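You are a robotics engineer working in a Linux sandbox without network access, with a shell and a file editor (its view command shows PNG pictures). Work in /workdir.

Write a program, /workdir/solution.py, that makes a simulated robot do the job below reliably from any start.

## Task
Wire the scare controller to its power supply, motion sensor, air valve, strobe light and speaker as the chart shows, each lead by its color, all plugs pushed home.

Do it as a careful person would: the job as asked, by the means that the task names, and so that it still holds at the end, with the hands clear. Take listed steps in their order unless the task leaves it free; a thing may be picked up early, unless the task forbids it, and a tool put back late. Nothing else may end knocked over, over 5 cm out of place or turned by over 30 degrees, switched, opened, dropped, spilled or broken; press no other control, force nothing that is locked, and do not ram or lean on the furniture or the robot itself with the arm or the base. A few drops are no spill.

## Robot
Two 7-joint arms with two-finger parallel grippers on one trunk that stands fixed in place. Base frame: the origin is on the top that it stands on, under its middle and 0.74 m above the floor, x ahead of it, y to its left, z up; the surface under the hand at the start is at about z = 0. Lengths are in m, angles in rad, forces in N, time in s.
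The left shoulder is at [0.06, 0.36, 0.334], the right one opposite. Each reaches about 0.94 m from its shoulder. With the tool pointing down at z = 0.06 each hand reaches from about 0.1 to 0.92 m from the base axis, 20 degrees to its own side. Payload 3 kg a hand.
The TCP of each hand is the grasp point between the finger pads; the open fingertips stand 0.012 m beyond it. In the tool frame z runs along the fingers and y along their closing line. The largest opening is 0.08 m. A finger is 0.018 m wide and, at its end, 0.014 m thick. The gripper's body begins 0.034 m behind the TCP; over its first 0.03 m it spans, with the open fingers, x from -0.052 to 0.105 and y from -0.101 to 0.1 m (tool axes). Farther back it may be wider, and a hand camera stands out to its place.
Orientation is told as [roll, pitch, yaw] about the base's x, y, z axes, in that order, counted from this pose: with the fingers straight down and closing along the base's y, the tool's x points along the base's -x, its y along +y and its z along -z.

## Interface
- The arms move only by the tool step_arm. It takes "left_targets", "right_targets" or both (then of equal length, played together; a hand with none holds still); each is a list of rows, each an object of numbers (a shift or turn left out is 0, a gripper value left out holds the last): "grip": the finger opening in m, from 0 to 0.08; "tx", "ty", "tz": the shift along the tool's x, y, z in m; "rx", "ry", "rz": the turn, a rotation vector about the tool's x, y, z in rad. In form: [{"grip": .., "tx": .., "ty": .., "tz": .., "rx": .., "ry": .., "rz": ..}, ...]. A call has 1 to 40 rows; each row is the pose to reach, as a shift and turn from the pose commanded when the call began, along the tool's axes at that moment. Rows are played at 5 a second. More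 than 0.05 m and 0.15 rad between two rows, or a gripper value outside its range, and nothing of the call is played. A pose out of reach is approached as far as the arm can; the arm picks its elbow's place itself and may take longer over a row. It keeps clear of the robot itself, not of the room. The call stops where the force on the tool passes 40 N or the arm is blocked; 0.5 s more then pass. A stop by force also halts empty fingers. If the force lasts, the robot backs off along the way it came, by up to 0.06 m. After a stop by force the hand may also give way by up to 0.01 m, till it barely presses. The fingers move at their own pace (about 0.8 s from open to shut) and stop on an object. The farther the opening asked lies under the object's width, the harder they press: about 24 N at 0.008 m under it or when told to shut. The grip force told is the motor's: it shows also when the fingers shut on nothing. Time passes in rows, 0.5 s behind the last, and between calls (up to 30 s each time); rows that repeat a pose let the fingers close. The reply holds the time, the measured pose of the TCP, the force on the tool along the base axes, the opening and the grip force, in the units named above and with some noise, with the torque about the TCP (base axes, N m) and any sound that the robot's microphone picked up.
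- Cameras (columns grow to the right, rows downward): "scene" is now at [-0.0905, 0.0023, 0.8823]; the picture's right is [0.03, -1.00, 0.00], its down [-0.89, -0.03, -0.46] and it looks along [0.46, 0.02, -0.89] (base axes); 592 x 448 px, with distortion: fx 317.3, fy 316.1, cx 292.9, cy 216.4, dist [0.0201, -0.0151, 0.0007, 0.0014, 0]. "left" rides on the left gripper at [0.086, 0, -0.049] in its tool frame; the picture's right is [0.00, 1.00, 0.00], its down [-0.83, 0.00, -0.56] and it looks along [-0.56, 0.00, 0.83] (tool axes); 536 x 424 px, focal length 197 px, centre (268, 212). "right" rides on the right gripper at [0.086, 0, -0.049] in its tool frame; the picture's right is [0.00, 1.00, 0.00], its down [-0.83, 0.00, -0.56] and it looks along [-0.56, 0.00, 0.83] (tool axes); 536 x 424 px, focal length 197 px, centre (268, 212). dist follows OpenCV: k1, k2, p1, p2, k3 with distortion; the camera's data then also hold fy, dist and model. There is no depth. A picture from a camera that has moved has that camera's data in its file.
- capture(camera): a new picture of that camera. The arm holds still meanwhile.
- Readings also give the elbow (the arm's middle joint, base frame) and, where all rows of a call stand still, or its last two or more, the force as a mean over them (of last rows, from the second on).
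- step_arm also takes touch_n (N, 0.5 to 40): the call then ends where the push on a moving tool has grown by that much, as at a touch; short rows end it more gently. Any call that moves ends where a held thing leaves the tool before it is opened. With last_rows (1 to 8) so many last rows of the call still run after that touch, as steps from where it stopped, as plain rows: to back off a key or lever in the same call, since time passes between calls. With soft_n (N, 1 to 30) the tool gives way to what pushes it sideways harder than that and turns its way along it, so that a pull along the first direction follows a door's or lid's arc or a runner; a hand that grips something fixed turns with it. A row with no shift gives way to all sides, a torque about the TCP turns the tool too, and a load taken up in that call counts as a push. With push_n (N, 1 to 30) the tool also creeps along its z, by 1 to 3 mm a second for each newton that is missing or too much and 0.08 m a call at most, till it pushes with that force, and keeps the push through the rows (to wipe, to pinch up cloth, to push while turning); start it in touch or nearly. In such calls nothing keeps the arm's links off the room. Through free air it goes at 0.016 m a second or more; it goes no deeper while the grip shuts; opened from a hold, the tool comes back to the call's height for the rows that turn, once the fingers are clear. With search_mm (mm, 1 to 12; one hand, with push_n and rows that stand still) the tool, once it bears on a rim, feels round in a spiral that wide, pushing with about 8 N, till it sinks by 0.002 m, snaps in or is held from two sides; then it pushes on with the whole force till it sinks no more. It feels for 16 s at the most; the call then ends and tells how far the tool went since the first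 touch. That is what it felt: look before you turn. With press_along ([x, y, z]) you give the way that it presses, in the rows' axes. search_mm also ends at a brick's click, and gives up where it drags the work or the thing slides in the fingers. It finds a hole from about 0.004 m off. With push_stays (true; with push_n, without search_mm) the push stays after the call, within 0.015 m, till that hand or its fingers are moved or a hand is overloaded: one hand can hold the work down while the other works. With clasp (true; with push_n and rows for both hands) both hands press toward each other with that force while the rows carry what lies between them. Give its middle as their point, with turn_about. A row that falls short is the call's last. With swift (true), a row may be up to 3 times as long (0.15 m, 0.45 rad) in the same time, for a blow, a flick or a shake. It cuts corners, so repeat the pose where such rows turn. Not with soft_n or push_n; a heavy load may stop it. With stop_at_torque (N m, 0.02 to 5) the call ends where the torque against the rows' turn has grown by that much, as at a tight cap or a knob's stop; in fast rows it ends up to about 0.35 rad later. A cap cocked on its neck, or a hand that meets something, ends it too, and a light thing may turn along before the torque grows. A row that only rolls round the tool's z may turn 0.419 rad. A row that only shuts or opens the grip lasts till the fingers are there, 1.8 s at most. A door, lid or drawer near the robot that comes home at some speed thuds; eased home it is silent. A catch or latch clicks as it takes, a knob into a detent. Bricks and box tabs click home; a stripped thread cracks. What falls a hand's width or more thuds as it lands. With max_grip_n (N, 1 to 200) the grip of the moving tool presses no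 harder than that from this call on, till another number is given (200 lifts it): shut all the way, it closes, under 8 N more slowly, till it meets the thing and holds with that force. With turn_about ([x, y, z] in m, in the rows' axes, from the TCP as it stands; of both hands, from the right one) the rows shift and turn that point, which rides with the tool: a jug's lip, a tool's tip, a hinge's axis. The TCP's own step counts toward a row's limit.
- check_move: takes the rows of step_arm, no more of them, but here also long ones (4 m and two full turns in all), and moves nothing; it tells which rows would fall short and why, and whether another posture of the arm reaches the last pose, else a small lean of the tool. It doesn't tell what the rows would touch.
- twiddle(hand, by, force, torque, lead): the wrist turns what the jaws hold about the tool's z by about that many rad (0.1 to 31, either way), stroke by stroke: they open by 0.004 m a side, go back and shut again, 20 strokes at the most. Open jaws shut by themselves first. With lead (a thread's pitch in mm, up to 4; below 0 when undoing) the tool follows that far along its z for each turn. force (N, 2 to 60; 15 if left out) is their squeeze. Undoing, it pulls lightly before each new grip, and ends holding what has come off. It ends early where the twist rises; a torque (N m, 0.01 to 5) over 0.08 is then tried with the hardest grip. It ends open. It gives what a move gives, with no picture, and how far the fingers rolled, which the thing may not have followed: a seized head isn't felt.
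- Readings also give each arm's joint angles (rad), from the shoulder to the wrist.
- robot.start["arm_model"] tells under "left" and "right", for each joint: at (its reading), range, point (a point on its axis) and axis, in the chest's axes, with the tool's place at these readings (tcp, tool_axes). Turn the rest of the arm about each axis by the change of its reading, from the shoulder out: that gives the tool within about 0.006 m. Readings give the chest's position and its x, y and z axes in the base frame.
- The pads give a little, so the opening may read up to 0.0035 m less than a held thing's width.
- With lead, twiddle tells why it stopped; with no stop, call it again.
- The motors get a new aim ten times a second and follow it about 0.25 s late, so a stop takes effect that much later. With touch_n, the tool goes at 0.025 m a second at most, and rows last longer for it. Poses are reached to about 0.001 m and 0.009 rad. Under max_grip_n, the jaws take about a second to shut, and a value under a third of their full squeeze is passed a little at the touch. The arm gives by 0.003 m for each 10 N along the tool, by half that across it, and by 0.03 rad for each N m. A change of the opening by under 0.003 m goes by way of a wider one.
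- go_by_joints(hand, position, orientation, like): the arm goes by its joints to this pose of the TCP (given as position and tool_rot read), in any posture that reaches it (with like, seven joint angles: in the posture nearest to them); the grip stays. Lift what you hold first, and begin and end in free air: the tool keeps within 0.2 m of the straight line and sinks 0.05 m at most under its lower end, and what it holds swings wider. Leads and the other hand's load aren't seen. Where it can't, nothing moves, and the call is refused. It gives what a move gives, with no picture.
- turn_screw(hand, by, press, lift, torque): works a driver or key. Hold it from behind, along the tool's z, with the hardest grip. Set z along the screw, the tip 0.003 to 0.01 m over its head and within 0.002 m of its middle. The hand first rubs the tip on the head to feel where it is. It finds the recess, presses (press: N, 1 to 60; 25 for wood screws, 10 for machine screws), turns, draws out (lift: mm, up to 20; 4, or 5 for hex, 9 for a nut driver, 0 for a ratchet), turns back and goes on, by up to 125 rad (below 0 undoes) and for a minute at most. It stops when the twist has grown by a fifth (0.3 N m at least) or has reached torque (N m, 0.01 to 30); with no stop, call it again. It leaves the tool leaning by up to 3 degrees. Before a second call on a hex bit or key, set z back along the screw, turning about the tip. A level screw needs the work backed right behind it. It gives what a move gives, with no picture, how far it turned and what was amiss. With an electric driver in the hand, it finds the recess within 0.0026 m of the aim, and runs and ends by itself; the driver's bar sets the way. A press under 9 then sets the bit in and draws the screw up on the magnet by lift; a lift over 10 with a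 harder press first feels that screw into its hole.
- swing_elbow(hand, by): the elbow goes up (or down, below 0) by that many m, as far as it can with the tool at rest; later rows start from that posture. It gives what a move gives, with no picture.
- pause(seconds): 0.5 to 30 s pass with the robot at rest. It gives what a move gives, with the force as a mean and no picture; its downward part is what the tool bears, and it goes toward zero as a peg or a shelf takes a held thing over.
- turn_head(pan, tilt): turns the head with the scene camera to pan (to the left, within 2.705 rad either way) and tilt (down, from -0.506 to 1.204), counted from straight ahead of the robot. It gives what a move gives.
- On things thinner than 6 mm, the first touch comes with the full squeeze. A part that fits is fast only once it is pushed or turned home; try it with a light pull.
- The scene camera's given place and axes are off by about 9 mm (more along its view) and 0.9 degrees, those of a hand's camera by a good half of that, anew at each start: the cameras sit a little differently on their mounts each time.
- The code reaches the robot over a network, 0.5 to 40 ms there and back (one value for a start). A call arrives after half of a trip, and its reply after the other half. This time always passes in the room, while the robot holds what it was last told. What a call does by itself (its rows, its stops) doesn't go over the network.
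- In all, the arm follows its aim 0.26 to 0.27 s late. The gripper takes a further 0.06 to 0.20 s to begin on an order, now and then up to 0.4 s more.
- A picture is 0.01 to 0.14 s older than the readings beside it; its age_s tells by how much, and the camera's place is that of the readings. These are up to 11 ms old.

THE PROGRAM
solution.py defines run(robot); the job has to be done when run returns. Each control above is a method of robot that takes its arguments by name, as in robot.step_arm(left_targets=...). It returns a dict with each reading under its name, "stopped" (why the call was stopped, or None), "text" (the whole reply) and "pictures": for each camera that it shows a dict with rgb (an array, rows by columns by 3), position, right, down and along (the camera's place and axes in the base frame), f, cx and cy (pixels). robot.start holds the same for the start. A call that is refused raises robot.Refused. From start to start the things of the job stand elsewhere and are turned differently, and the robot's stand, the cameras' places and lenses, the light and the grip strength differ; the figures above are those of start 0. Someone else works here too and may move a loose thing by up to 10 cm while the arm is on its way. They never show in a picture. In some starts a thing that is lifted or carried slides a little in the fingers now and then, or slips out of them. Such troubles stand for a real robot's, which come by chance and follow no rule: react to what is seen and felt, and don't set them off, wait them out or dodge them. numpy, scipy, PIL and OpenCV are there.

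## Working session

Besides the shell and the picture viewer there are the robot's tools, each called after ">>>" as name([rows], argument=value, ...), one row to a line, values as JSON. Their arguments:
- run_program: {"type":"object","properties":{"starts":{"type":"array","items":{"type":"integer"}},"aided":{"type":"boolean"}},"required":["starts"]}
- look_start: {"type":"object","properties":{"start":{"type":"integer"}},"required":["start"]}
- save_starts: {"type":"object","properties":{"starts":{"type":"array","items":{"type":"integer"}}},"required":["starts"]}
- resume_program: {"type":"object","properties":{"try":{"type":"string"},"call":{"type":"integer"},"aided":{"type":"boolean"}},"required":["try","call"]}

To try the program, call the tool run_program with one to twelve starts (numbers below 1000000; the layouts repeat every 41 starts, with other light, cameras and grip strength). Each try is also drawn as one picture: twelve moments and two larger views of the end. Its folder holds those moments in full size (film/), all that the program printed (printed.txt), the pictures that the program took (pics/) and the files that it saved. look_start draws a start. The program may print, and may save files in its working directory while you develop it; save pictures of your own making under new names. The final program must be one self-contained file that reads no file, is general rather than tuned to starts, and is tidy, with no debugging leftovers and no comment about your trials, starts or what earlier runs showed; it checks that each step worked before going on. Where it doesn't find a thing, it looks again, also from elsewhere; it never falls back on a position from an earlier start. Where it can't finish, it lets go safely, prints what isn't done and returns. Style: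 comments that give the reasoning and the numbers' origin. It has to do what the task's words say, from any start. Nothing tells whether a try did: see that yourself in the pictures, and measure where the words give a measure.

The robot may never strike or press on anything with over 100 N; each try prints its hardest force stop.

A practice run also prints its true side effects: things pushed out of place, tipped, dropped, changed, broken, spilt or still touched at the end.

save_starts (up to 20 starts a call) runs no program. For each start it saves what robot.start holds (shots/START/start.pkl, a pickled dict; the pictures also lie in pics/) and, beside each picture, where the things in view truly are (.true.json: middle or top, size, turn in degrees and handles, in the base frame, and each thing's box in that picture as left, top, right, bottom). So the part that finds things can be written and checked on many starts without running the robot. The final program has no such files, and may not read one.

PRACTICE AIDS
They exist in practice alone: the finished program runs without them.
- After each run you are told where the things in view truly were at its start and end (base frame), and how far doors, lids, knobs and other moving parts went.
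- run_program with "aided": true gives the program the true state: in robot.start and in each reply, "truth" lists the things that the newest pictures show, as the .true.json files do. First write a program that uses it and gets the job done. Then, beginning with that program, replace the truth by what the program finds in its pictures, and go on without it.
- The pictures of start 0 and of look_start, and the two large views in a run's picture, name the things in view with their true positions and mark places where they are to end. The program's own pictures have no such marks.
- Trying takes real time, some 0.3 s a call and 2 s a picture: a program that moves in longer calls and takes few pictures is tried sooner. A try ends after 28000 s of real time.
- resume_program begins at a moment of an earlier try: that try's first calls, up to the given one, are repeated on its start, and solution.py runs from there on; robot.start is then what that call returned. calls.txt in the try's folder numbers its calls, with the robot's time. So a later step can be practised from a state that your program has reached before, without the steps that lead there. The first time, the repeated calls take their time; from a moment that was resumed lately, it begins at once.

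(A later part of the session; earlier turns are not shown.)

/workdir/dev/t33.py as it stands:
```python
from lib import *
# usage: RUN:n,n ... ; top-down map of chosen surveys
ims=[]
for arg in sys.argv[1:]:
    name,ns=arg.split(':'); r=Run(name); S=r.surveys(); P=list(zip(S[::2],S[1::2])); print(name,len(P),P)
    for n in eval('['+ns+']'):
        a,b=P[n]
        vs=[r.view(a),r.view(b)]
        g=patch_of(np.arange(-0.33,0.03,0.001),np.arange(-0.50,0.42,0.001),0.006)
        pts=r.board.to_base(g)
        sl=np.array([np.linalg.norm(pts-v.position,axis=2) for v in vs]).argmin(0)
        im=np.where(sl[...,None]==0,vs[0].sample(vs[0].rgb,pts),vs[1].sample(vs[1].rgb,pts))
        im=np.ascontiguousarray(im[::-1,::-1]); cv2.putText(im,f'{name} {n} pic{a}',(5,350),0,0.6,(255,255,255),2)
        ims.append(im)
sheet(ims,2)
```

>>> run_program(starts=[4,6,11,13,14,15,17,18,19,21,22,23], aided=true)

```text
start 4: the program ran to its end; ended at 1080 s after 563 calls; force stops 0; side effects: none; picture: runs/019_start4/film.png
truly, at the start (base frame, m): yellow lead middle [0.352, 0.103, 0.003]; yellow plug middle [0.354, 0.343, 0.007], turned -5.0 degrees; yellow plug middle [0.361, -0.137, 0.007], turned 6.0 degrees; black lead middle [0.287, -0.07, 0.004]; black plug middle [0.231, 0.161, 0.007], turned 6.0 degrees; black plug middle [0.347, -0.299, 0.007], turned -170.0 degrees; green lead middle [0.297, 0.161, 0.003]; green plug middle [0.346, 0.431, 0.007], turned -18.0 degrees; green plug middle [0.25, -0.107, 0.007], turned 179.0 degrees; blue lead middle [0.412, -0.059, 0.003]; blue plug middle [0.392, 0.178, 0.007], turned -176.0 degrees; blue plug middle [0.43, -0.296, 0.007], turned 5.0 degrees; red lead middle [0.304, 0.017, 0.005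]; red plug middle [0.296, 0.254, 0.008], turned -63.0 degrees; red plug middle [0.296, -0.22, 0.007], turned -179.0 degrees; wiring chart middle [0.68, 0.055, 0.133], turned -91.0 degrees
truly, at the end (base frame, m): yellow lead middle [0.345, 0.16, 0.02]; yellow plug middle [0.438, 0.265, 0.042], turned 83.0 degrees; yellow plug middle [0.438, 0.183, 0.042], turned 92.0 degrees; black lead middle [0.331, 0.228, 0.018]; black plug middle [0.436, 0.365, 0.042], turned 54.0 degrees; black plug middle [0.436, 0.139, 0.042], turned -90.0 degrees; green lead middle [0.337, -0.098, 0.017]; green plug middle [0.438, 0.095, 0.042], turned -77.0 degrees; green plug middle [0.438, -0.275, 0.042], turned 91.0 degrees; blue lead middle [0.334, -0.028, 0.018]; blue plug middle [0.436, 0.051, 0.042], turned -28.0 degrees; blue plug middle [0.436, -0.168, 0.042], turned 108.0 degrees; red lead middle [0.311, -0.035, 0.021]; red plug middle [0.436, 0.007, 0.042], turned -79.0 degrees; red plug middle [0.436, -0.075, 0.042], turned 16.0 degrees
blue 5 along r move; blue 8 along l move; blue 8 across l in; blue 5 across r in; yellow 1 along r move; yellow 1 across r in; yellow 2 across l in; black 0 across r in; black 3 along r move; black 3 across l in; green 9 cable l move; green 9 across l in; green 4 cable r move; !! green lead: it snagged on something; green 4 cable r move; !! green lead: it snagged on something; green 4 across r in; !! green lead: it snagged on something; green 4 cable l move; green 4 across r in; red 7 across l in; red 6 across r in; !! All ten plugs sit where the chart shows 
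calls 563 checks 19 real s 1255 clock 1080.3 elbow -0.3953

start 6: the program ran to its end; ended at 926 s after 499 calls; force stops 0; side effects: none; picture: runs/019_start6/film.png
truly, at the start (base frame, m): yellow lead middle [0.394, 0.039, 0.003]; yellow plug middle [0.428, 0.276, 0.007], turned 176.0 degrees; yellow plug middle [0.364, -0.199, 0.007], turned -3.0 degrees; black lead middle [0.208, -0.009, 0.003]; black plug middle [0.184, 0.227, 0.007], turned 6.0 degrees; black plug middle [0.23, -0.246, 0.007], turned -175.0 degrees; green lead middle [0.303, 0.112, 0.003]; green plug middle [0.342, 0.385, 0.007], turned -8.0 degrees; green plug middle [0.262, -0.16, 0.007], turned 171.0 degrees; blue lead middle [0.391, -0.036, 0.004]; blue plug middle [0.395, 0.201, 0.007], turned -2.0 degrees; blue plug middle [0.382, -0.273, 0.007], turned 178.0 degrees; red lead middle [0.346, -0.162, 0.003]; red plug middle [0.311, 0.073, 0.007], turned 9.0 degrees; red plug middle [0.38, -0.398, 0.007], turned 9.0 degrees; wiring chart middle [0.673, 0.031, 0.133], turned -91.0 degrees
truly, at the end (base frame, m): yellow lead middle [0.387, 0.106, 0.022]; yellow plug middle [0.438, 0.215, 0.042], turned 144.0 degrees; yellow plug middle [0.438, 0.133, 0.042], turned -95.0 degrees; black lead middle [0.321, 0.2, 0.019]; black plug middle [0.436, 0.315, 0.042], turned -86.0 degrees; black plug middle [0.436, 0.089, 0.042], turned 163.0 degrees; green lead middle [0.336, -0.139, 0.022]; green plug middle [0.438, 0.045, 0.042], turned -37.0 degrees; green plug middle [0.438, -0.325, 0.042], turned 90.0 degrees; blue lead middle [0.327, -0.124, 0.018]; blue plug middle [0.436, 0.001, 0.042], turned 90.0 degrees; blue plug middle [0.436, -0.218, 0.042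], turned 91.0 degrees; red lead middle [0.334, -0.13, 0.018]; red plug middle [0.436, -0.043, 0.042], turned 96.0 degrees; red plug middle [0.436, -0.125, 0.042], turned -88.0 degrees
yellow 1 along r move; yellow 1 across r in; yellow 2 along l move; yellow 2 across l in; blue 8 along l move; blue 8 across l in; blue 5 cable l move; blue 5 across r in; red 6 across r in; red 7 askew l move; red 7 across l in; green 4 across r in; green 9 cable l move; green 9 across l in; black 0 across r in; black 3 across l in; !! All ten plugs sit where the chart shows 
calls 499 checks 16 real s 1032 clock 925.8 elbow -0.3769

start 11: the program ran to its end; ended at 956 s after 498 calls; force stops 0; side effects: none; picture: runs/019_start11/film.png
truly, at the start (base frame, m): yellow lead middle [0.332, 0.08, 0.003]; yellow plug middle [0.299, 0.318, 0.007], turned -173.0 degrees; yellow plug middle [0.364, -0.158, 0.007], turned 8.0 degrees; black lead middle [0.255, -0.169, 0.004]; black plug middle [0.155, 0.043, 0.007], turned 36.0 degrees; black plug middle [0.314, -0.398, 0.007], turned -168.0 degrees; green lead middle [0.223, 0.077, 0.003]; green plug middle [0.192, 0.35, 0.007], turned 6.0 degrees; green plug middle [0.252, -0.196, 0.007], turned -171.0 degrees; blue lead middle [0.383, -0.044, 0.003]; blue plug middle [0.387, 0.194, 0.007], turned 179.0 degrees; blue plug middle [0.377, -0.281, 0.007], turned -1.0 degrees; red lead middle [0.401, -0.194, 0.003]; red plug middle [0.418, 0.043, 0.007], turned -4.0 degrees; red plug middle [0.383, -0.431, 0.007], turned -4.0 degrees; short spider leg middle [0.443, 0.457, 0.055], turned 0.0 degrees
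truly, at the end (base frame, m): yellow lead middle [0.312, 0.182, 0.017]; yellow plug middle [0.438, 0.215, 0.042], turned -75.0 degrees; yellow plug middle [0.438, 0.133, 0.042], turned -103.0 degrees; black lead middle [0.326, 0.198, 0.022]; black plug middle [0.436, 0.315, 0.042], turned 90.0 degrees; black plug middle [0.436, 0.089, 0.042], turned 118.0 degrees; green lead middle [0.329, -0.141, 0.02]; green plug middle [0.438, 0.045, 0.042], turned -17.0 degrees; green plug middle [0.438, -0.325, 0.042], turned 114.0 degrees; blue lead middle [0.323, -0.099, 0.015]; blue plug middle [0.436, 0.001, 0.042], turned -83.0 degrees; blue plug middle [0.436, -0.218, 0.042], turned -101.0 degrees; red lead middle [0.313, -0.07, 0.018]; red plug middle [0.436, -0.043, 0.042], turned -88.0 degrees; red plug middle [0.436, -0.125, 0.042], turned -142.0 degrees
red 7 along r move; red 7 across l in; red 6 along r move; red 6 across r in; blue 8 along l move; blue 8 across l in; blue 5 along r move; blue 5 across r in; yellow 1 across r in; yellow 2 cable r move; yellow 2 across l in; black 3 across l in; black 0 along r move; black 0 across r in; green 9 across l in; green 4 across r in; !! All ten plugs sit where the chart shows 
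calls 498 checks 16 real s 1061 clock 955.9 elbow -0.4213

start 13: the program ran to its end; ended at 966 s after 535 calls; force stops 0; side effects: none; picture: runs/019_start13/film.png
truly, at the start (base frame, m): yellow lead middle [0.418, -0.01, 0.003]; yellow plug middle [0.415, 0.23, 0.007], turned -180.0 degrees; yellow plug middle [0.421, -0.25, 0.007], turned 1.0 degrees; black lead middle [0.16, -0.047, 0.003]; black plug middle [0.14, 0.19, 0.007], turned 5.0 degrees; black plug middle [0.177, -0.284, 0.007], turned -176.0 degrees; green lead middle [0.316, 0.084, 0.003]; green plug middle [0.275, 0.355, 0.007], turned -170.0 degrees; green plug middle [0.359, -0.186, 0.007], turned -170.0 degrees; blue lead middle [0.392, -0.134, 0.003]; blue plug middle [0.412, 0.102, 0.007], turned -5.0 degrees; blue plug middle [0.371, -0.371, 0.007], turned 174.0 degrees; red lead middle [0.301, -0.045, 0.004]; red plug middle [0.357, 0.172, 0.007], turned -39.0 degrees; red plug middle [0.328, -0.277, 0.007], turned -175.0 degrees; wiring chart middle [0.676, 0.092, 0.133], turned -91.0 degrees
truly, at the end (base frame, m): yellow lead middle [0.316, 0.15, 0.018]; yellow plug middle [0.438, 0.215, 0.042], turned 98.0 degrees; yellow plug middle [0.438, 0.133, 0.042], turned -152.0 degrees; black lead middle [0.321, 0.2, 0.02]; black plug middle [0.436, 0.315, 0.043], turned -175.0 degrees; black plug middle [0.436, 0.089, 0.042], turned -163.0 degrees; green lead middle [0.33, -0.142, 0.016]; green plug middle [0.438, 0.045, 0.042], turned 65.0 degrees; green plug middle [0.438, -0.325, 0.042], turned 115.0 degrees; blue lead middle [0.321, -0.103, 0.018]; blue plug middle [0.436, 0.001, 0.042], turned -75.0 degrees; blue plug middle [0.436, -0.218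, 0.041], turned -156.0 degrees; red lead middle [0.311, -0.08, 0.021]; red plug middle [0.436, -0.043, 0.042], turned 51.0 degrees; red plug middle [0.436, -0.125, 0.042], turned -91.0 degrees
yellow 1 along r move; yellow 1 across r in; yellow 2 along l move; yellow 2 across l in; blue 8 along l move; blue 8 across l in; blue 5 cable l move; blue 5 across l in; green 9 along l move; green 9 across l in; green 4 cable l move; green 4 cable l move; green 4 across r in; red 6 across r in; red 7 along l move; red 7 across l in; black 0 across r in; black 3 across l in; !! All ten plugs sit where the chart shows 
calls 535 checks 18 real s 1077 clock 966.3 elbow -0.4335

start 14: the program ran to its end; ended at 1241 s after 695 calls; force stops 2, the hardest at 40 N; side effects: none; picture: runs/019_start14/film.png
truly, at the start (base frame, m): yellow lead middle [0.43, 0.055, 0.003]; yellow plug middle [0.428, 0.295, 0.007], turned 180.0 degrees; yellow plug middle [0.431, -0.185, 0.007], turned 1.0 degrees; black lead middle [0.181, -0.003, 0.003]; black plug middle [0.175, 0.234, 0.007], turned 2.0 degrees; black plug middle [0.186, -0.241, 0.007], turned -179.0 degrees; green lead middle [0.305, 0.005, 0.003]; green plug middle [0.266, 0.275, 0.007], turned -171.0 degrees; green plug middle [0.35, -0.264, 0.007], turned 4.0 degrees; blue lead middle [0.32, 0.083, 0.004]; blue plug middle [0.309, 0.32, 0.007], turned -179.0 degrees; blue plug middle [0.318, -0.155, 0.008], turned -66.0 degrees; red lead middle [0.361, -0.074, 0.003]; red plug middle [0.311, 0.158, 0.007], turned 13.0 degrees; red plug middle [0.404, -0.308, 0.007], turned 11.0 degrees; wiring chart middle [0.678, 0.04, 0.133], turned -90.0 degrees
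truly, at the end (base frame, m): yellow lead middle [0.331, 0.105, 0.013]; yellow plug middle [0.438, 0.265, 0.042], turned -72.0 degrees; yellow plug middle [0.41, -0.073, 0.008], turned -108.0 degrees; black lead middle [0.349, 0.216, 0.021]; black plug middle [0.436, 0.365, 0.042], turned 99.0 degrees; black plug middle [0.436, 0.139, 0.042], turned 37.0 degrees; green lead middle [0.33, -0.077, 0.019]; green plug middle [0.438, 0.095, 0.042], turned -68.0 degrees; green plug middle [0.438, -0.275, 0.042], turned -94.0 degrees; blue lead middle [0.321, -0.053, 0.019]; blue plug middle [0.436, 0.051, 0.042], turned 110.0 degrees; blue plug middle [0.436, -0.168, 0.042], turned -90.0 degrees; red lead middle [0.329, -0.054, 0.028]; red plug middle [0.435, 0.007, 0.041], turned -130.0 degrees; red plug middle [0.434, -0.074, 0.043], turned -72.0 degrees
Not done: the black plug for socket 1 from the left has not been pressed home.
Not done: the yellow plug for socket 2 from the left has not been pressed home.
Not done: the yellow plug for socket 3 from the left is not plugged in.
Not done: the black plug for socket 4 from the left has not been pressed home.
Not done: the green plug for socket 5 from the left has not been pressed home.
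Not done: the blue plug for socket 6 from the left has not been pressed home.
Not done: the red plug for socket 7 from the left has not been pressed home.
Not done: the red plug for socket 8 from the left has not been pressed home.
Not done: the blue plug for socket 9 from the left has not been pressed home.
Not done: the green plug for socket 10 from the left has not been pressed home.
anded on somethin; red 7 along l move; red 7 across l in; red 6 across r in; missed [-6.  2. -1.]; !! red lead: the plug did not go in; red 6 askew r move; red 6 across r in; green 4 across r in; green 9 along l move; green 9 across l in; blue 8 across l in; blue 5 cable l move; !! blue lead: a finger landed on something; blue 5 cable l move; !! blue lead: a finger landed on something; blue 5 across r in; no top view; black 0 across r in; !! black lead: the arm can't make that move; black 3 across l in; !! black lead: the arm can't make that move; no top view; black 0 along r move; black 0 along r move; black 0 across r in; black 3 across r in; yellow 2 cable r move; !! yellow lead: it snagged on something; yellow 2 cable r move; !! yellow lead: it snagged on something; yellow 2 cable r move; !! yellow lead: it snagged on something; yellow 2 across r in; !! yellow lead: the fingers shut to 0.0026 ; yellow 2 askew r move; !! yellow lead: it snagged on something; yellow 2 across r in; !! yellow lead: it snagged on something; yellow 2 across r in; !! yellow lead: it snagged on something
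calls 695 checks 31 real s 1325 clock 1240.8 elbow -0.3837

start 15: the program ran to its end; ended at 1008 s after 545 calls; force stops 0; side effects: none; picture: runs/019_start15/film.png
truly, at the start (base frame, m): yellow lead middle [0.391, 0.083, 0.003]; yellow plug middle [0.374, 0.322, 0.007], turned -176.0 degrees; yellow plug middle [0.406, -0.157, 0.007], turned 4.0 degrees; black lead middle [0.146, 0.032, 0.003]; black plug middle [0.147, 0.27, 0.007], turned 0.0 degrees; black plug middle [0.143, -0.206, 0.007], turned 179.0 degrees; green lead middle [0.235, 0.031, 0.003]; green plug middle [0.27, 0.304, 0.007], turned -7.0 degrees; green plug middle [0.198, -0.241, 0.007], turned 172.0 degrees; blue lead middle [0.36, -0.117, 0.003]; blue plug middle [0.361, 0.121, 0.007], turned 179.0 degrees; blue plug middle [0.358, -0.355, 0.007], turned 0.0 degrees; red lead middle [0.42, -0.069, 0.003]; red plug middle [0.408, 0.169, 0.007], turned 3.0 degrees; red plug middle [0.43, -0.306, 0.007], turned 3.0 degrees; short spider leg middle [0.443, 0.457, 0.055], turned 0.0 degrees
truly, at the end (base frame, m): yellow lead middle [0.312, 0.165, 0.017]; yellow plug middle [0.438, 0.215, 0.042], turned -32.0 degrees; yellow plug middle [0.438, 0.133, 0.042], turned 99.0 degrees; black lead middle [0.321, 0.195, 0.021]; black plug middle [0.436, 0.315, 0.042], turned -88.0 degrees; black plug middle [0.436, 0.089, 0.042], turned 145.0 degrees; green lead middle [0.329, -0.14, 0.021]; green plug middle [0.438, 0.045, 0.042], turned -86.0 degrees; green plug middle [0.438, -0.325, 0.042], turned 174.0 degrees; blue lead middle [0.321, -0.109, 0.019]; blue plug middle [0.436, 0.001, 0.042], turned -9.0 degrees; blue plug middle [0.436, -0.218, 0.042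], turned 137.0 degrees; red lead middle [0.312, -0.091, 0.017]; red plug middle [0.436, -0.043, 0.042], turned -6.0 degrees; red plug middle [0.436, -0.125, 0.042], turned -166.0 degrees
red 7 along l move; red 6 along r move; red 7 across l in; red 6 across r in; yellow 1 along r move; yellow 1 across r in; yellow 2 cable r move; yellow 2 across r in; blue 8 along l move; blue 8 across l in; blue 5 cable l move; blue 5 across r in; green 9 across l in; green 4 cable l move; green 4 across r in; black 3 across l in; no top view; black 0 cable r move; black 0 across r in; !! All ten plugs sit where the chart shows 
calls 545 checks 18 real s 1051 clock 1007.9 elbow -0.3825

start 17: the program ran to its end; ended at 1067 s after 571 calls; force stops 0; side effects: none; picture: runs/019_start17/film.png
truly, at the start (base frame, m): yellow lead middle [0.349, 0.078, 0.003]; yellow plug middle [0.398, 0.311, 0.007], turned 171.0 degrees; yellow plug middle [0.328, -0.157, 0.007], turned -173.0 degrees; black lead middle [0.166, -0.053, 0.003]; black plug middle [0.108, 0.177, 0.007], turned 15.0 degrees; black plug middle [0.223, -0.284, 0.007], turned -167.0 degrees; green lead middle [0.233, 0.094, 0.003]; green plug middle [0.289, 0.359, 0.007], turned 175.0 degrees; green plug middle [0.169, -0.172, 0.008], turned -73.0 degrees; blue lead middle [0.373, 0.015, 0.004]; blue plug middle [0.327, 0.246, 0.007], turned 14.0 degrees; blue plug middle [0.346, -0.213, 0.007], turned 156.0 degrees; red lead middle [0.266, -0.019, 0.004]; red plug middle [0.219, 0.212, 0.007], turned -40.0 degrees; red plug middle [0.297, -0.254, 0.007], turned -170.0 degrees; wiring chart middle [0.682, -0.007, 0.133], turned -89.0 degrees
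truly, at the end (base frame, m): yellow lead middle [0.347, 0.116, 0.021]; yellow plug middle [0.438, 0.215, 0.042], turned -69.0 degrees; yellow plug middle [0.438, 0.133, 0.042], turned -92.0 degrees; black lead middle [0.321, 0.2, 0.02]; black plug middle [0.436, 0.315, 0.042], turned -83.0 degrees; black plug middle [0.436, 0.089, 0.042], turned -106.0 degrees; green lead middle [0.329, -0.138, 0.023]; green plug middle [0.438, 0.045, 0.042], turned -81.0 degrees; green plug middle [0.438, -0.325, 0.042], turned -99.0 degrees; blue lead middle [0.342, -0.067, 0.023]; blue plug middle [0.436, 0.001, 0.042], turned -81.0 degrees; blue plug middle [0.436, -0.218, 0.042], turned 90.0 degrees; red lead middle [0.312, -0.092, 0.018]; red plug middle [0.436, -0.043, 0.042], turned -79.0 degrees; red plug middle [0.436, -0.125, 0.042], turned 122.0 degrees
yellow 1 along r move; yellow 1 across r in; yellow 2 across l in; blue 5 across r in; blue 8 across l in; red 7 across l in; red 6 across r in; green 4 across r in; green 9 across l in; black 0 across r in; !! black lead: the arm can't make that move; black 3 along l move; black 3 across l in; no top view; black 0 cable r move; black 0 across r in; !! black lead: the arm can't make that move; black 0 cable r move; !! black lead: the arm can't make that move; black 0 askew r move; black 0 along r move; black 0 along r move; black 0 along r move; black 0 reversed r move; black 0 across r in; !! All ten plugs sit where the chart shows 
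calls 571 checks 21 real s 1139 clock 1067.1 elbow -0.3645

start 18: the program ran to its end; ended at 987 s after 501 calls; force stops 0; side effects: none; picture: runs/019_start18/film.png
truly, at the start (base frame, m): yellow lead middle [0.334, -0.078, 0.003]; yellow plug middle [0.301, 0.16, 0.007], turned -173.0 degrees; yellow plug middle [0.365, -0.315, 0.007], turned 8.0 degrees; black lead middle [0.158, -0.139, 0.003]; black plug middle [0.118, 0.096, 0.007], turned 10.0 degrees; green lead middle [0.277, 0.016, 0.003]; green plug middle [0.267, 0.29, 0.007], turned 2.0 degrees; green plug middle [0.285, -0.259, 0.007], turned -178.0 degrees; blue lead middle [0.406, -0.251, 0.003]; blue plug middle [0.398, -0.013, 0.007], turned -178.0 degrees; blue plug middle [0.414, -0.489, 0.007], turned 2.0 degrees; red lead middle [0.281, -0.182, 0.003]; red plug middle [0.24, 0.052, 0.007], turned 10.0 degrees; red plug middle [0.321, -0.416, 0.007], turned 10.0 degrees; wiring chart middle [0.68, -0.059, 0.133], turned -89.0 degrees; short spider leg middle [0.443, 0.357, 0.055], turned 0.0 degrees
truly, at the end (base frame, m): yellow lead middle [0.312, 0.065, 0.018]; yellow plug middle [0.438, 0.115, 0.042], turned 23.0 degrees; yellow plug middle [0.438, 0.033, 0.042], turned -167.0 degrees; black lead middle [0.321, 0.102, 0.021]; black plug middle [0.436, 0.215, 0.042], turned 28.0 degrees; black plug middle [0.436, -0.011, 0.042], turned -167.0 degrees; green lead middle [0.342, -0.234, 0.017]; green plug middle [0.438, -0.055, 0.042], turned -10.0 degrees; green plug middle [0.438, -0.425, 0.042], turned 90.0 degrees; blue lead middle [0.334, -0.19, 0.015]; blue plug middle [0.436, -0.099, 0.042], turned -74.0 degrees; blue plug middle [0.436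, -0.318, 0.042], turned -140.0 degrees; red lead middle [0.319, -0.175, 0.021]; red plug middle [0.436, -0.143, 0.042], turned -57.0 degrees; red plug middle [0.436, -0.225, 0.042], turned -105.0 degrees
blue 5 along r move; blue 8 cable l move; !! blue lead: a finger landed on something; blue 8 cable r move; blue 8 across l in; blue 5 along r move; blue 5 across r in; red 7 across l in; red 6 across r in; yellow 1 across r in; yellow 2 across l in; green 4 across r in; green 9 along l move; green 9 across r in; black 0 along r move; cannot rise; black 0 across r in; black 3 across l in; cannot rise; !! All ten plugs sit where the chart shows 
calls 501 checks 16 real s 1147 clock 987.1 elbow -0.585

start 19: the program ran to its end; ended at 939 s after 490 calls; force stops 0; side effects: none; picture: runs/019_start19/film.png
truly, at the start (base frame, m): yellow lead middle [0.332, -0.049, 0.003]; yellow plug middle [0.32, 0.19, 0.007], turned -178.0 degrees; yellow plug middle [0.334, -0.289, 0.007], turned -4.0 degrees; black lead middle [0.17, -0.136, 0.003]; black plug middle [0.172, 0.102, 0.007], turned 0.0 degrees; green lead middle [0.289, 0.054, 0.003]; green plug middle [0.249, 0.326, 0.007], turned 8.0 degrees; green plug middle [0.327, -0.219, 0.007], turned -172.0 degrees; blue lead middle [0.361, -0.135, 0.003]; blue plug middle [0.374, 0.103, 0.007], turned 175.0 degrees; blue plug middle [0.344, -0.372, 0.007], turned 170.0 degrees; red lead middle [0.248, -0.067, 0.003]; red plug middle [0.247, 0.171, 0.007], turned 0.0 degrees; red plug middle [0.248, -0.305, 0.007], turned 1.0 degrees; wiring chart middle [0.678, -0.073, 0.133], turned -86.0 degrees; short spider leg middle [0.443, 0.407, 0.055], turned 0.0 degrees
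truly, at the end (base frame, m): yellow lead middle [0.337, 0.084, 0.021]; yellow plug middle [0.438, 0.165, 0.042], turned 26.0 degrees; yellow plug middle [0.438, 0.083, 0.042], turned 92.0 degrees; black lead middle [0.321, 0.15, 0.02]; black plug middle [0.436, 0.265, 0.042], turned -58.0 degrees; black plug middle [0.436, 0.039, 0.042], turned 93.0 degrees; green lead middle [0.37, -0.173, 0.03]; green plug middle [0.438, -0.005, 0.042], turned 83.0 degrees; green plug middle [0.438, -0.375, 0.042], turned -50.0 degrees; blue lead middle [0.321, -0.157, 0.017]; blue plug middle [0.436, -0.049, 0.042], turned 32.0 degrees; blue plug middle [0.436, -0.268, 0.042], turned 161.0 degrees; red lead middle [0.311, -0.144, 0.021]; red plug middle [0.436, -0.093, 0.042], turned -72.0 degrees; red plug middle [0.436, -0.175, 0.042], turned -95.0 degrees
blue 8 along l move; blue 8 across l in; blue 5 along l move; blue 5 across r in; yellow 1 across r in; yellow 2 cable r move; yellow 2 across l in; green 4 cable r move; green 4 across r in; green 9 cable r move; green 9 across r in; red 7 along l move; red 7 across l in; red 6 across r in; black 0 across r in; black 3 across l in; !! All ten plugs sit where the chart shows 
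calls 490 checks 16 real s 1040 clock 938.5 elbow -0.4217

start 21: the program ran to its end; ended at 1215 s after 648 calls; force stops 0; side effects: none; picture: runs/019_start21/film.png
truly, at the start (base frame, m): yellow lead middle [0.408, 0.086, 0.003]; yellow plug middle [0.387, 0.326, 0.007], turned -176.0 degrees; yellow plug middle [0.425, -0.153, 0.007], turned 5.0 degrees; black lead middle [0.194, 0.023, 0.003]; black plug middle [0.188, 0.261, 0.007], turned 1.0 degrees; black plug middle [0.198, -0.214, 0.007], turned -179.0 degrees; green lead middle [0.368, -0.025, 0.003]; green plug middle [0.405, 0.245, 0.007], turned 177.0 degrees; green plug middle [0.349, -0.297, 0.007], turned -180.0 degrees; blue lead middle [0.397, -0.071, 0.005]; blue plug middle [0.368, 0.165, 0.007], turned 3.0 degrees; blue plug middle [0.403, -0.307, 0.007], turned -7.0 degrees; red lead middle [0.385, -0.131, 0.004]; red plug middle [0.418, 0.103, 0.008], turned -71.0 degrees; red plug middle [0.354, -0.365, 0.007], turned -4.0 degrees; wiring chart middle [0.675, 0.096, 0.133], turned -92.0 degrees
truly, at the end (base frame, m): yellow lead middle [0.401, 0.117, 0.018]; yellow plug middle [0.438, 0.215, 0.042], turned -74.0 degrees; yellow plug middle [0.438, 0.133, 0.042], turned -89.0 degrees; black lead middle [0.321, 0.198, 0.02]; black plug middle [0.436, 0.315, 0.042], turned -97.0 degrees; black plug middle [0.436, 0.089, 0.042], turned 130.0 degrees; green lead middle [0.34, -0.145, 0.017]; green plug middle [0.438, 0.045, 0.042], turned -82.0 degrees; green plug middle [0.438, -0.325, 0.042], turned 90.0 degrees; blue lead middle [0.324, -0.105, 0.017]; blue plug middle [0.436, 0.001, 0.042], turned -81.0 degrees; blue plug middle [0.436, -0.218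, 0.042], turned 99.0 degrees; red lead middle [0.35, -0.128, 0.017]; red plug middle [0.436, -0.043, 0.042], turned -1.0 degrees; red plug middle [0.436, -0.125, 0.042], turned 129.0 degrees
yellow 1 along r move; yellow 1 across r in; yellow 2 along r move; yellow 2 across l in; green 9 along l move; green 9 across l in; green 4 along l move; green 4 across r in; red 7 along l move; !! red lead: a pose is out of reach; red 7 askew l move; red 7 across l in; red 6 along l move; red 6 across r in; blue 8 along l move; blue 8 across l in; blue 5 cable r move; blue 5 across r in; black 0 across r in; !! black lead: the arm can't make that move; black 3 across l in; black 0 along r move; !! black lead: the arm can't make that move; black 0 cable r move; black 0 reversed r move; black 0 reversed r move; black 0 across r in; !! All ten plugs sit where the chart shows 
calls 648 checks 24 real s 1329 clock 1215.3 elbow -0.5073

start 22: the program ran to its end; ended at 1104 s after 549 calls; force stops 0; side effects: none; picture: runs/019_start22/film.png
truly, at the start (base frame, m): yellow lead middle [0.398, 0.022, 0.004]; yellow plug middle [0.422, 0.261, 0.007], turned -5.0 degrees; yellow plug middle [0.352, -0.212, 0.007], turned -63.0 degrees; black lead middle [0.328, -0.211, 0.003]; black plug middle [0.368, 0.023, 0.007], turned -8.0 degrees; black plug middle [0.284, -0.445, 0.007], turned 169.0 degrees; green lead middle [0.245, 0.116, 0.003]; green plug middle [0.229, 0.39, 0.007], turned 3.0 degrees; green plug middle [0.262, -0.158, 0.007], turned -176.0 degrees; blue lead middle [0.382, -0.087, 0.003]; blue plug middle [0.381, 0.15, 0.007], turned 178.0 degrees; blue plug middle [0.385, -0.322, 0.007], turned -8.0 degrees; red lead middle [0.255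, -0.037, 0.004]; red plug middle [0.168, 0.177, 0.007], turned 38.0 degrees; red plug middle [0.285, -0.271, 0.007], turned -175.0 degrees; wiring chart middle [0.669, 0.036, 0.133], turned -92.0 degrees
truly, at the end (base frame, m): yellow lead middle [0.313, 0.158, 0.019]; yellow plug middle [0.438, 0.215, 0.042], turned -52.0 degrees; yellow plug middle [0.438, 0.133, 0.042], turned -101.0 degrees; black lead middle [0.329, 0.207, 0.027]; black plug middle [0.436, 0.315, 0.042], turned 58.0 degrees; black plug middle [0.436, 0.089, 0.042], turned -88.0 degrees; green lead middle [0.333, -0.135, 0.019]; green plug middle [0.438, 0.045, 0.042], turned -85.0 degrees; green plug middle [0.438, -0.325, 0.042], turned -109.0 degrees; blue lead middle [0.327, -0.097, 0.016]; blue plug middle [0.436, 0.001, 0.042], turned 20.0 degrees; blue plug middle [0.436, -0.218, 0.042], turned -104.0 degrees; red lead middle [0.323, -0.098, 0.029]; red plug middle [0.436, -0.043, 0.042], turned -89.0 degrees; red plug middle [0.436, -0.125, 0.042], turned 91.0 degrees
yellow 1 along r move; yellow 1 across r in; yellow 2 across l in; blue 8 along l move; blue 8 across l in; blue 5 cable l move; blue 5 across l in; no top view; black 3 across l in; missed [ 9. -0. -5.]; missed [ 9. -0. -5.]; !! black lead: the plug has tipped too far ; black 0 across r in; black 3 cable r move; black 3 across r in; green 9 across l in; !! green lead: a finger landed on something; green 9 reversed l move; green 9 across l in; green 4 cable l move; green 4 across r in; red 6 across r in; red 7 across l in; !! All ten plugs sit where the chart shows 
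calls 549 checks 18 real s 1262 clock 1103.6 elbow -0.3647

start 23: the program ran to its end; ended at 1020 s after 553 calls; force stops 0; side effects: none; picture: runs/019_start23/film.png
truly, at the start (base frame, m): yellow lead middle [0.379, -0.015, 0.003]; yellow plug middle [0.348, 0.223, 0.007], turned 7.0 degrees; yellow plug middle [0.414, -0.252, 0.007], turned -166.0 degrees; black lead middle [0.343, -0.199, 0.003]; black plug middle [0.284, 0.03, 0.007], turned -164.0 degrees; black plug middle [0.409, -0.426, 0.007], turned 13.0 degrees; green lead middle [0.263, 0.032, 0.003]; green plug middle [0.251, 0.306, 0.007], turned 2.0 degrees; green plug middle [0.273, -0.243, 0.007], turned -178.0 degrees; blue lead middle [0.409, -0.09, 0.003]; blue plug middle [0.418, 0.148, 0.007], turned 177.0 degrees; blue plug middle [0.399, -0.327, 0.007], turned -2.0 degrees; red lead middle [0.364, -0.09, 0.005]; red plug middle [0.385, 0.145, 0.007], turned 1.0 degrees; red plug middle [0.35, -0.326, 0.007], turned -134.0 degrees; wiring chart middle [0.668, 0.032, 0.133], turned -90.0 degrees
truly, at the end (base frame, m): yellow lead middle [0.35, 0.129, 0.014]; yellow plug middle [0.438, 0.215, 0.042], turned 95.0 degrees; yellow plug middle [0.438, 0.133, 0.042], turned -93.0 degrees; black lead middle [0.322, 0.198, 0.02]; black plug middle [0.436, 0.315, 0.042], turned 72.0 degrees; black plug middle [0.436, 0.09, 0.042], turned 62.0 degrees; green lead middle [0.328, -0.14, 0.02]; green plug middle [0.438, 0.045, 0.042], turned -89.0 degrees; green plug middle [0.438, -0.325, 0.042], turned -93.0 degrees; blue lead middle [0.332, -0.099, 0.017]; blue plug middle [0.436, 0.001, 0.042], turned -117.0 degrees; blue plug middle [0.436, -0.218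, 0.042], turned -90.0 degrees; red lead middle [0.318, -0.09, 0.018]; red plug middle [0.436, -0.043, 0.042], turned 56.0 degrees; red plug middle [0.436, -0.125, 0.042], turned -92.0 degrees
blue 8 along l move; blue 5 along r move; blue 5 across r in; blue 8 across l in; yellow 1 along r move; yellow 1 across r in; yellow 2 along l move; yellow 2 across l in; black 0 across r in; black 3 cable r move; red 6 cable r move; red 6 along r move; red 6 across r in; red 7 across r in; green 9 across l in; green 4 cable r move; green 4 across r in; black 3 reversed r move; black 3 across l in; !! All ten plugs sit where the chart shows 
calls 553 checks 19 real s 1137 clock 1019.6 elbow -0.3996
```

```bash
cd /workdir/runs; grep -E "^== step|^>>|^== " 019_start14/log.txt | head -24 | cut -c1-110;  grep -E "^option yellow 2" 019_start14/log.txt | head -12 | cut -c1-190; cd ../dev; python3 t33.py 019_start14:0,1,2,3,4,5,6,-1 | cut -c1-50
```

```text
== step 50.6 yellow 1 along r move 2.17
== step 84.3 yellow 1 across r in 3.18
== step 137.2 yellow 2 askew l move 2.34
>> Once more for the yellow lead: it snagged on something
== step 170.4 yellow 2 cable r move 4.57
>> Once more for the yellow lead: a finger landed on something
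== step 196.7 yellow 2 cable r move 5.94
>> Once more for the yellow lead: a finger landed on something
== step 226.1 yellow 2 cable r move 6.63
>> Once more for the yellow lead: a finger landed on something
== step 251.5 red 7 along l move 2.07
== step 295.5 red 7 across l in 0.72
== step 351.3 red 6 across r in 1.18
== missed [-6.  2. -1.]
>> Once more for the red lead: the plug did not go in
== step 401.4 red 6 askew r move 1.83
== step 435.4 red 6 across r in 0.5
== step 482.1 green 4 across r in 0.48
== step 536.9 green 9 along l move 1.41
== step 569.2 green 9 across l in 0.52
== step 617.3 blue 8 across l in 0.46
== step 681.2 blue 5 cable l move 2.87
>> Once more for the blue lead: a finger landed on something
== step 725.3 blue 5 cable l move 4.34
option yellow 2 [ 0.4308 -0.1823  0.007 ] -89 m0.80 c0.00 pinned None False (4.29, 'along', 'left', array([ 0.2979, -0.2145,  0.0202,  0.0119,  0.33  ,  0.    ]))
option yellow 2 [ 0.4266 -0.075   0.007 ] -79 m0.83 c0.00 pinned None True (4.74, 'along', 'left', array([ 0.2671, -0.0801,  0.0197,  0.0796,  0.4   ,  0.    ]))
option yellow 2 [ 0.4229 -0.0814  0.007 ] -58 m0.78 c0.00 pinned None False (2.24, 'askew', 'left', array([ 0.2701, -0.0556,  0.0176, -1.0143,  0.4   ,  0.    ]))
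option yellow 2 [ 0.4231 -0.0815  0.0071] -59 m0.84 c0.00 pinned None False (2.34, 'askew', 'left', array([ 0.2702, -0.0555,  0.0176, -1.0263,  0.4   ,  0.    ]))
option yellow 2 [ 0.4122 -0.0879  0.007 ] -41 m0.82 c0.00 pinned 0.04 False (4.67, 'cable', 'right', array([ 0.1927,  0.0617,  0.012 , -0.5983,  0.    ,  0.    ]))
option yellow 2 [ 0.4116 -0.0878  0.007 ] -41 m0.85 c0.00 pinned 0.04 False (4.57, 'cable', 'right', array([ 0.1927,  0.0618,  0.012 , -0.5998,  0.    ,  0.    ]))
option yellow 2 [ 0.412  -0.0875  0.007 ] -40 m0.81 c0.00 pinned 0.04 False (5.65, 'cable', 'right', array([ 0.2049,  0.0615,  0.012 , -0.624 ,  0.    ,  0.    ]))
option yellow 2 [ 0.4117 -0.0878  0.007 ] -41 m0.86 c0.00 pinned 0.04 False (5.66, 'cable', 'right', array([ 0.2051,  0.0617,  0.012 , -0.6262,  0.    ,  0.    ]))
option yellow 2 [ 0.4117 -0.0878  0.007 ] -41 m0.86 c0.00 pinned 0.04 False (5.94, 'cable', 'right', array([0.2073, 0.1037, 0.012 , 2.3888, 0.    , 0.    ]))
option yellow 2 [ 0.412  -0.0876  0.007 ] -41 m0.82 c0.00 pinned 0.04 False (6.15, 'cable', 'right', array([ 0.205 ,  0.0615,  0.012 , -0.6242,  0.    ,  0.    ]))
option yellow 2 [ 0.4116 -0.0879  0.007 ] -41 m0.85 c0.00 pinned 0.04 True (6.09, 'cable', 'right', array([ 0.2058,  0.0613,  0.012 , -0.6272,  0.    ,  0.    ]))
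option yellow 2 [ 0.4116 -0.0879  0.007 ] -41 m0.85 c0.00 pinned 0.04 True (6.63, 'cable', 'right', array([ 0.2663,  0.0431,  0.012 , -0.734 ,  0.    ,  0.    ]))
019_start14 31 [(12, 13), (16, 17), (21, 22), (26,
```

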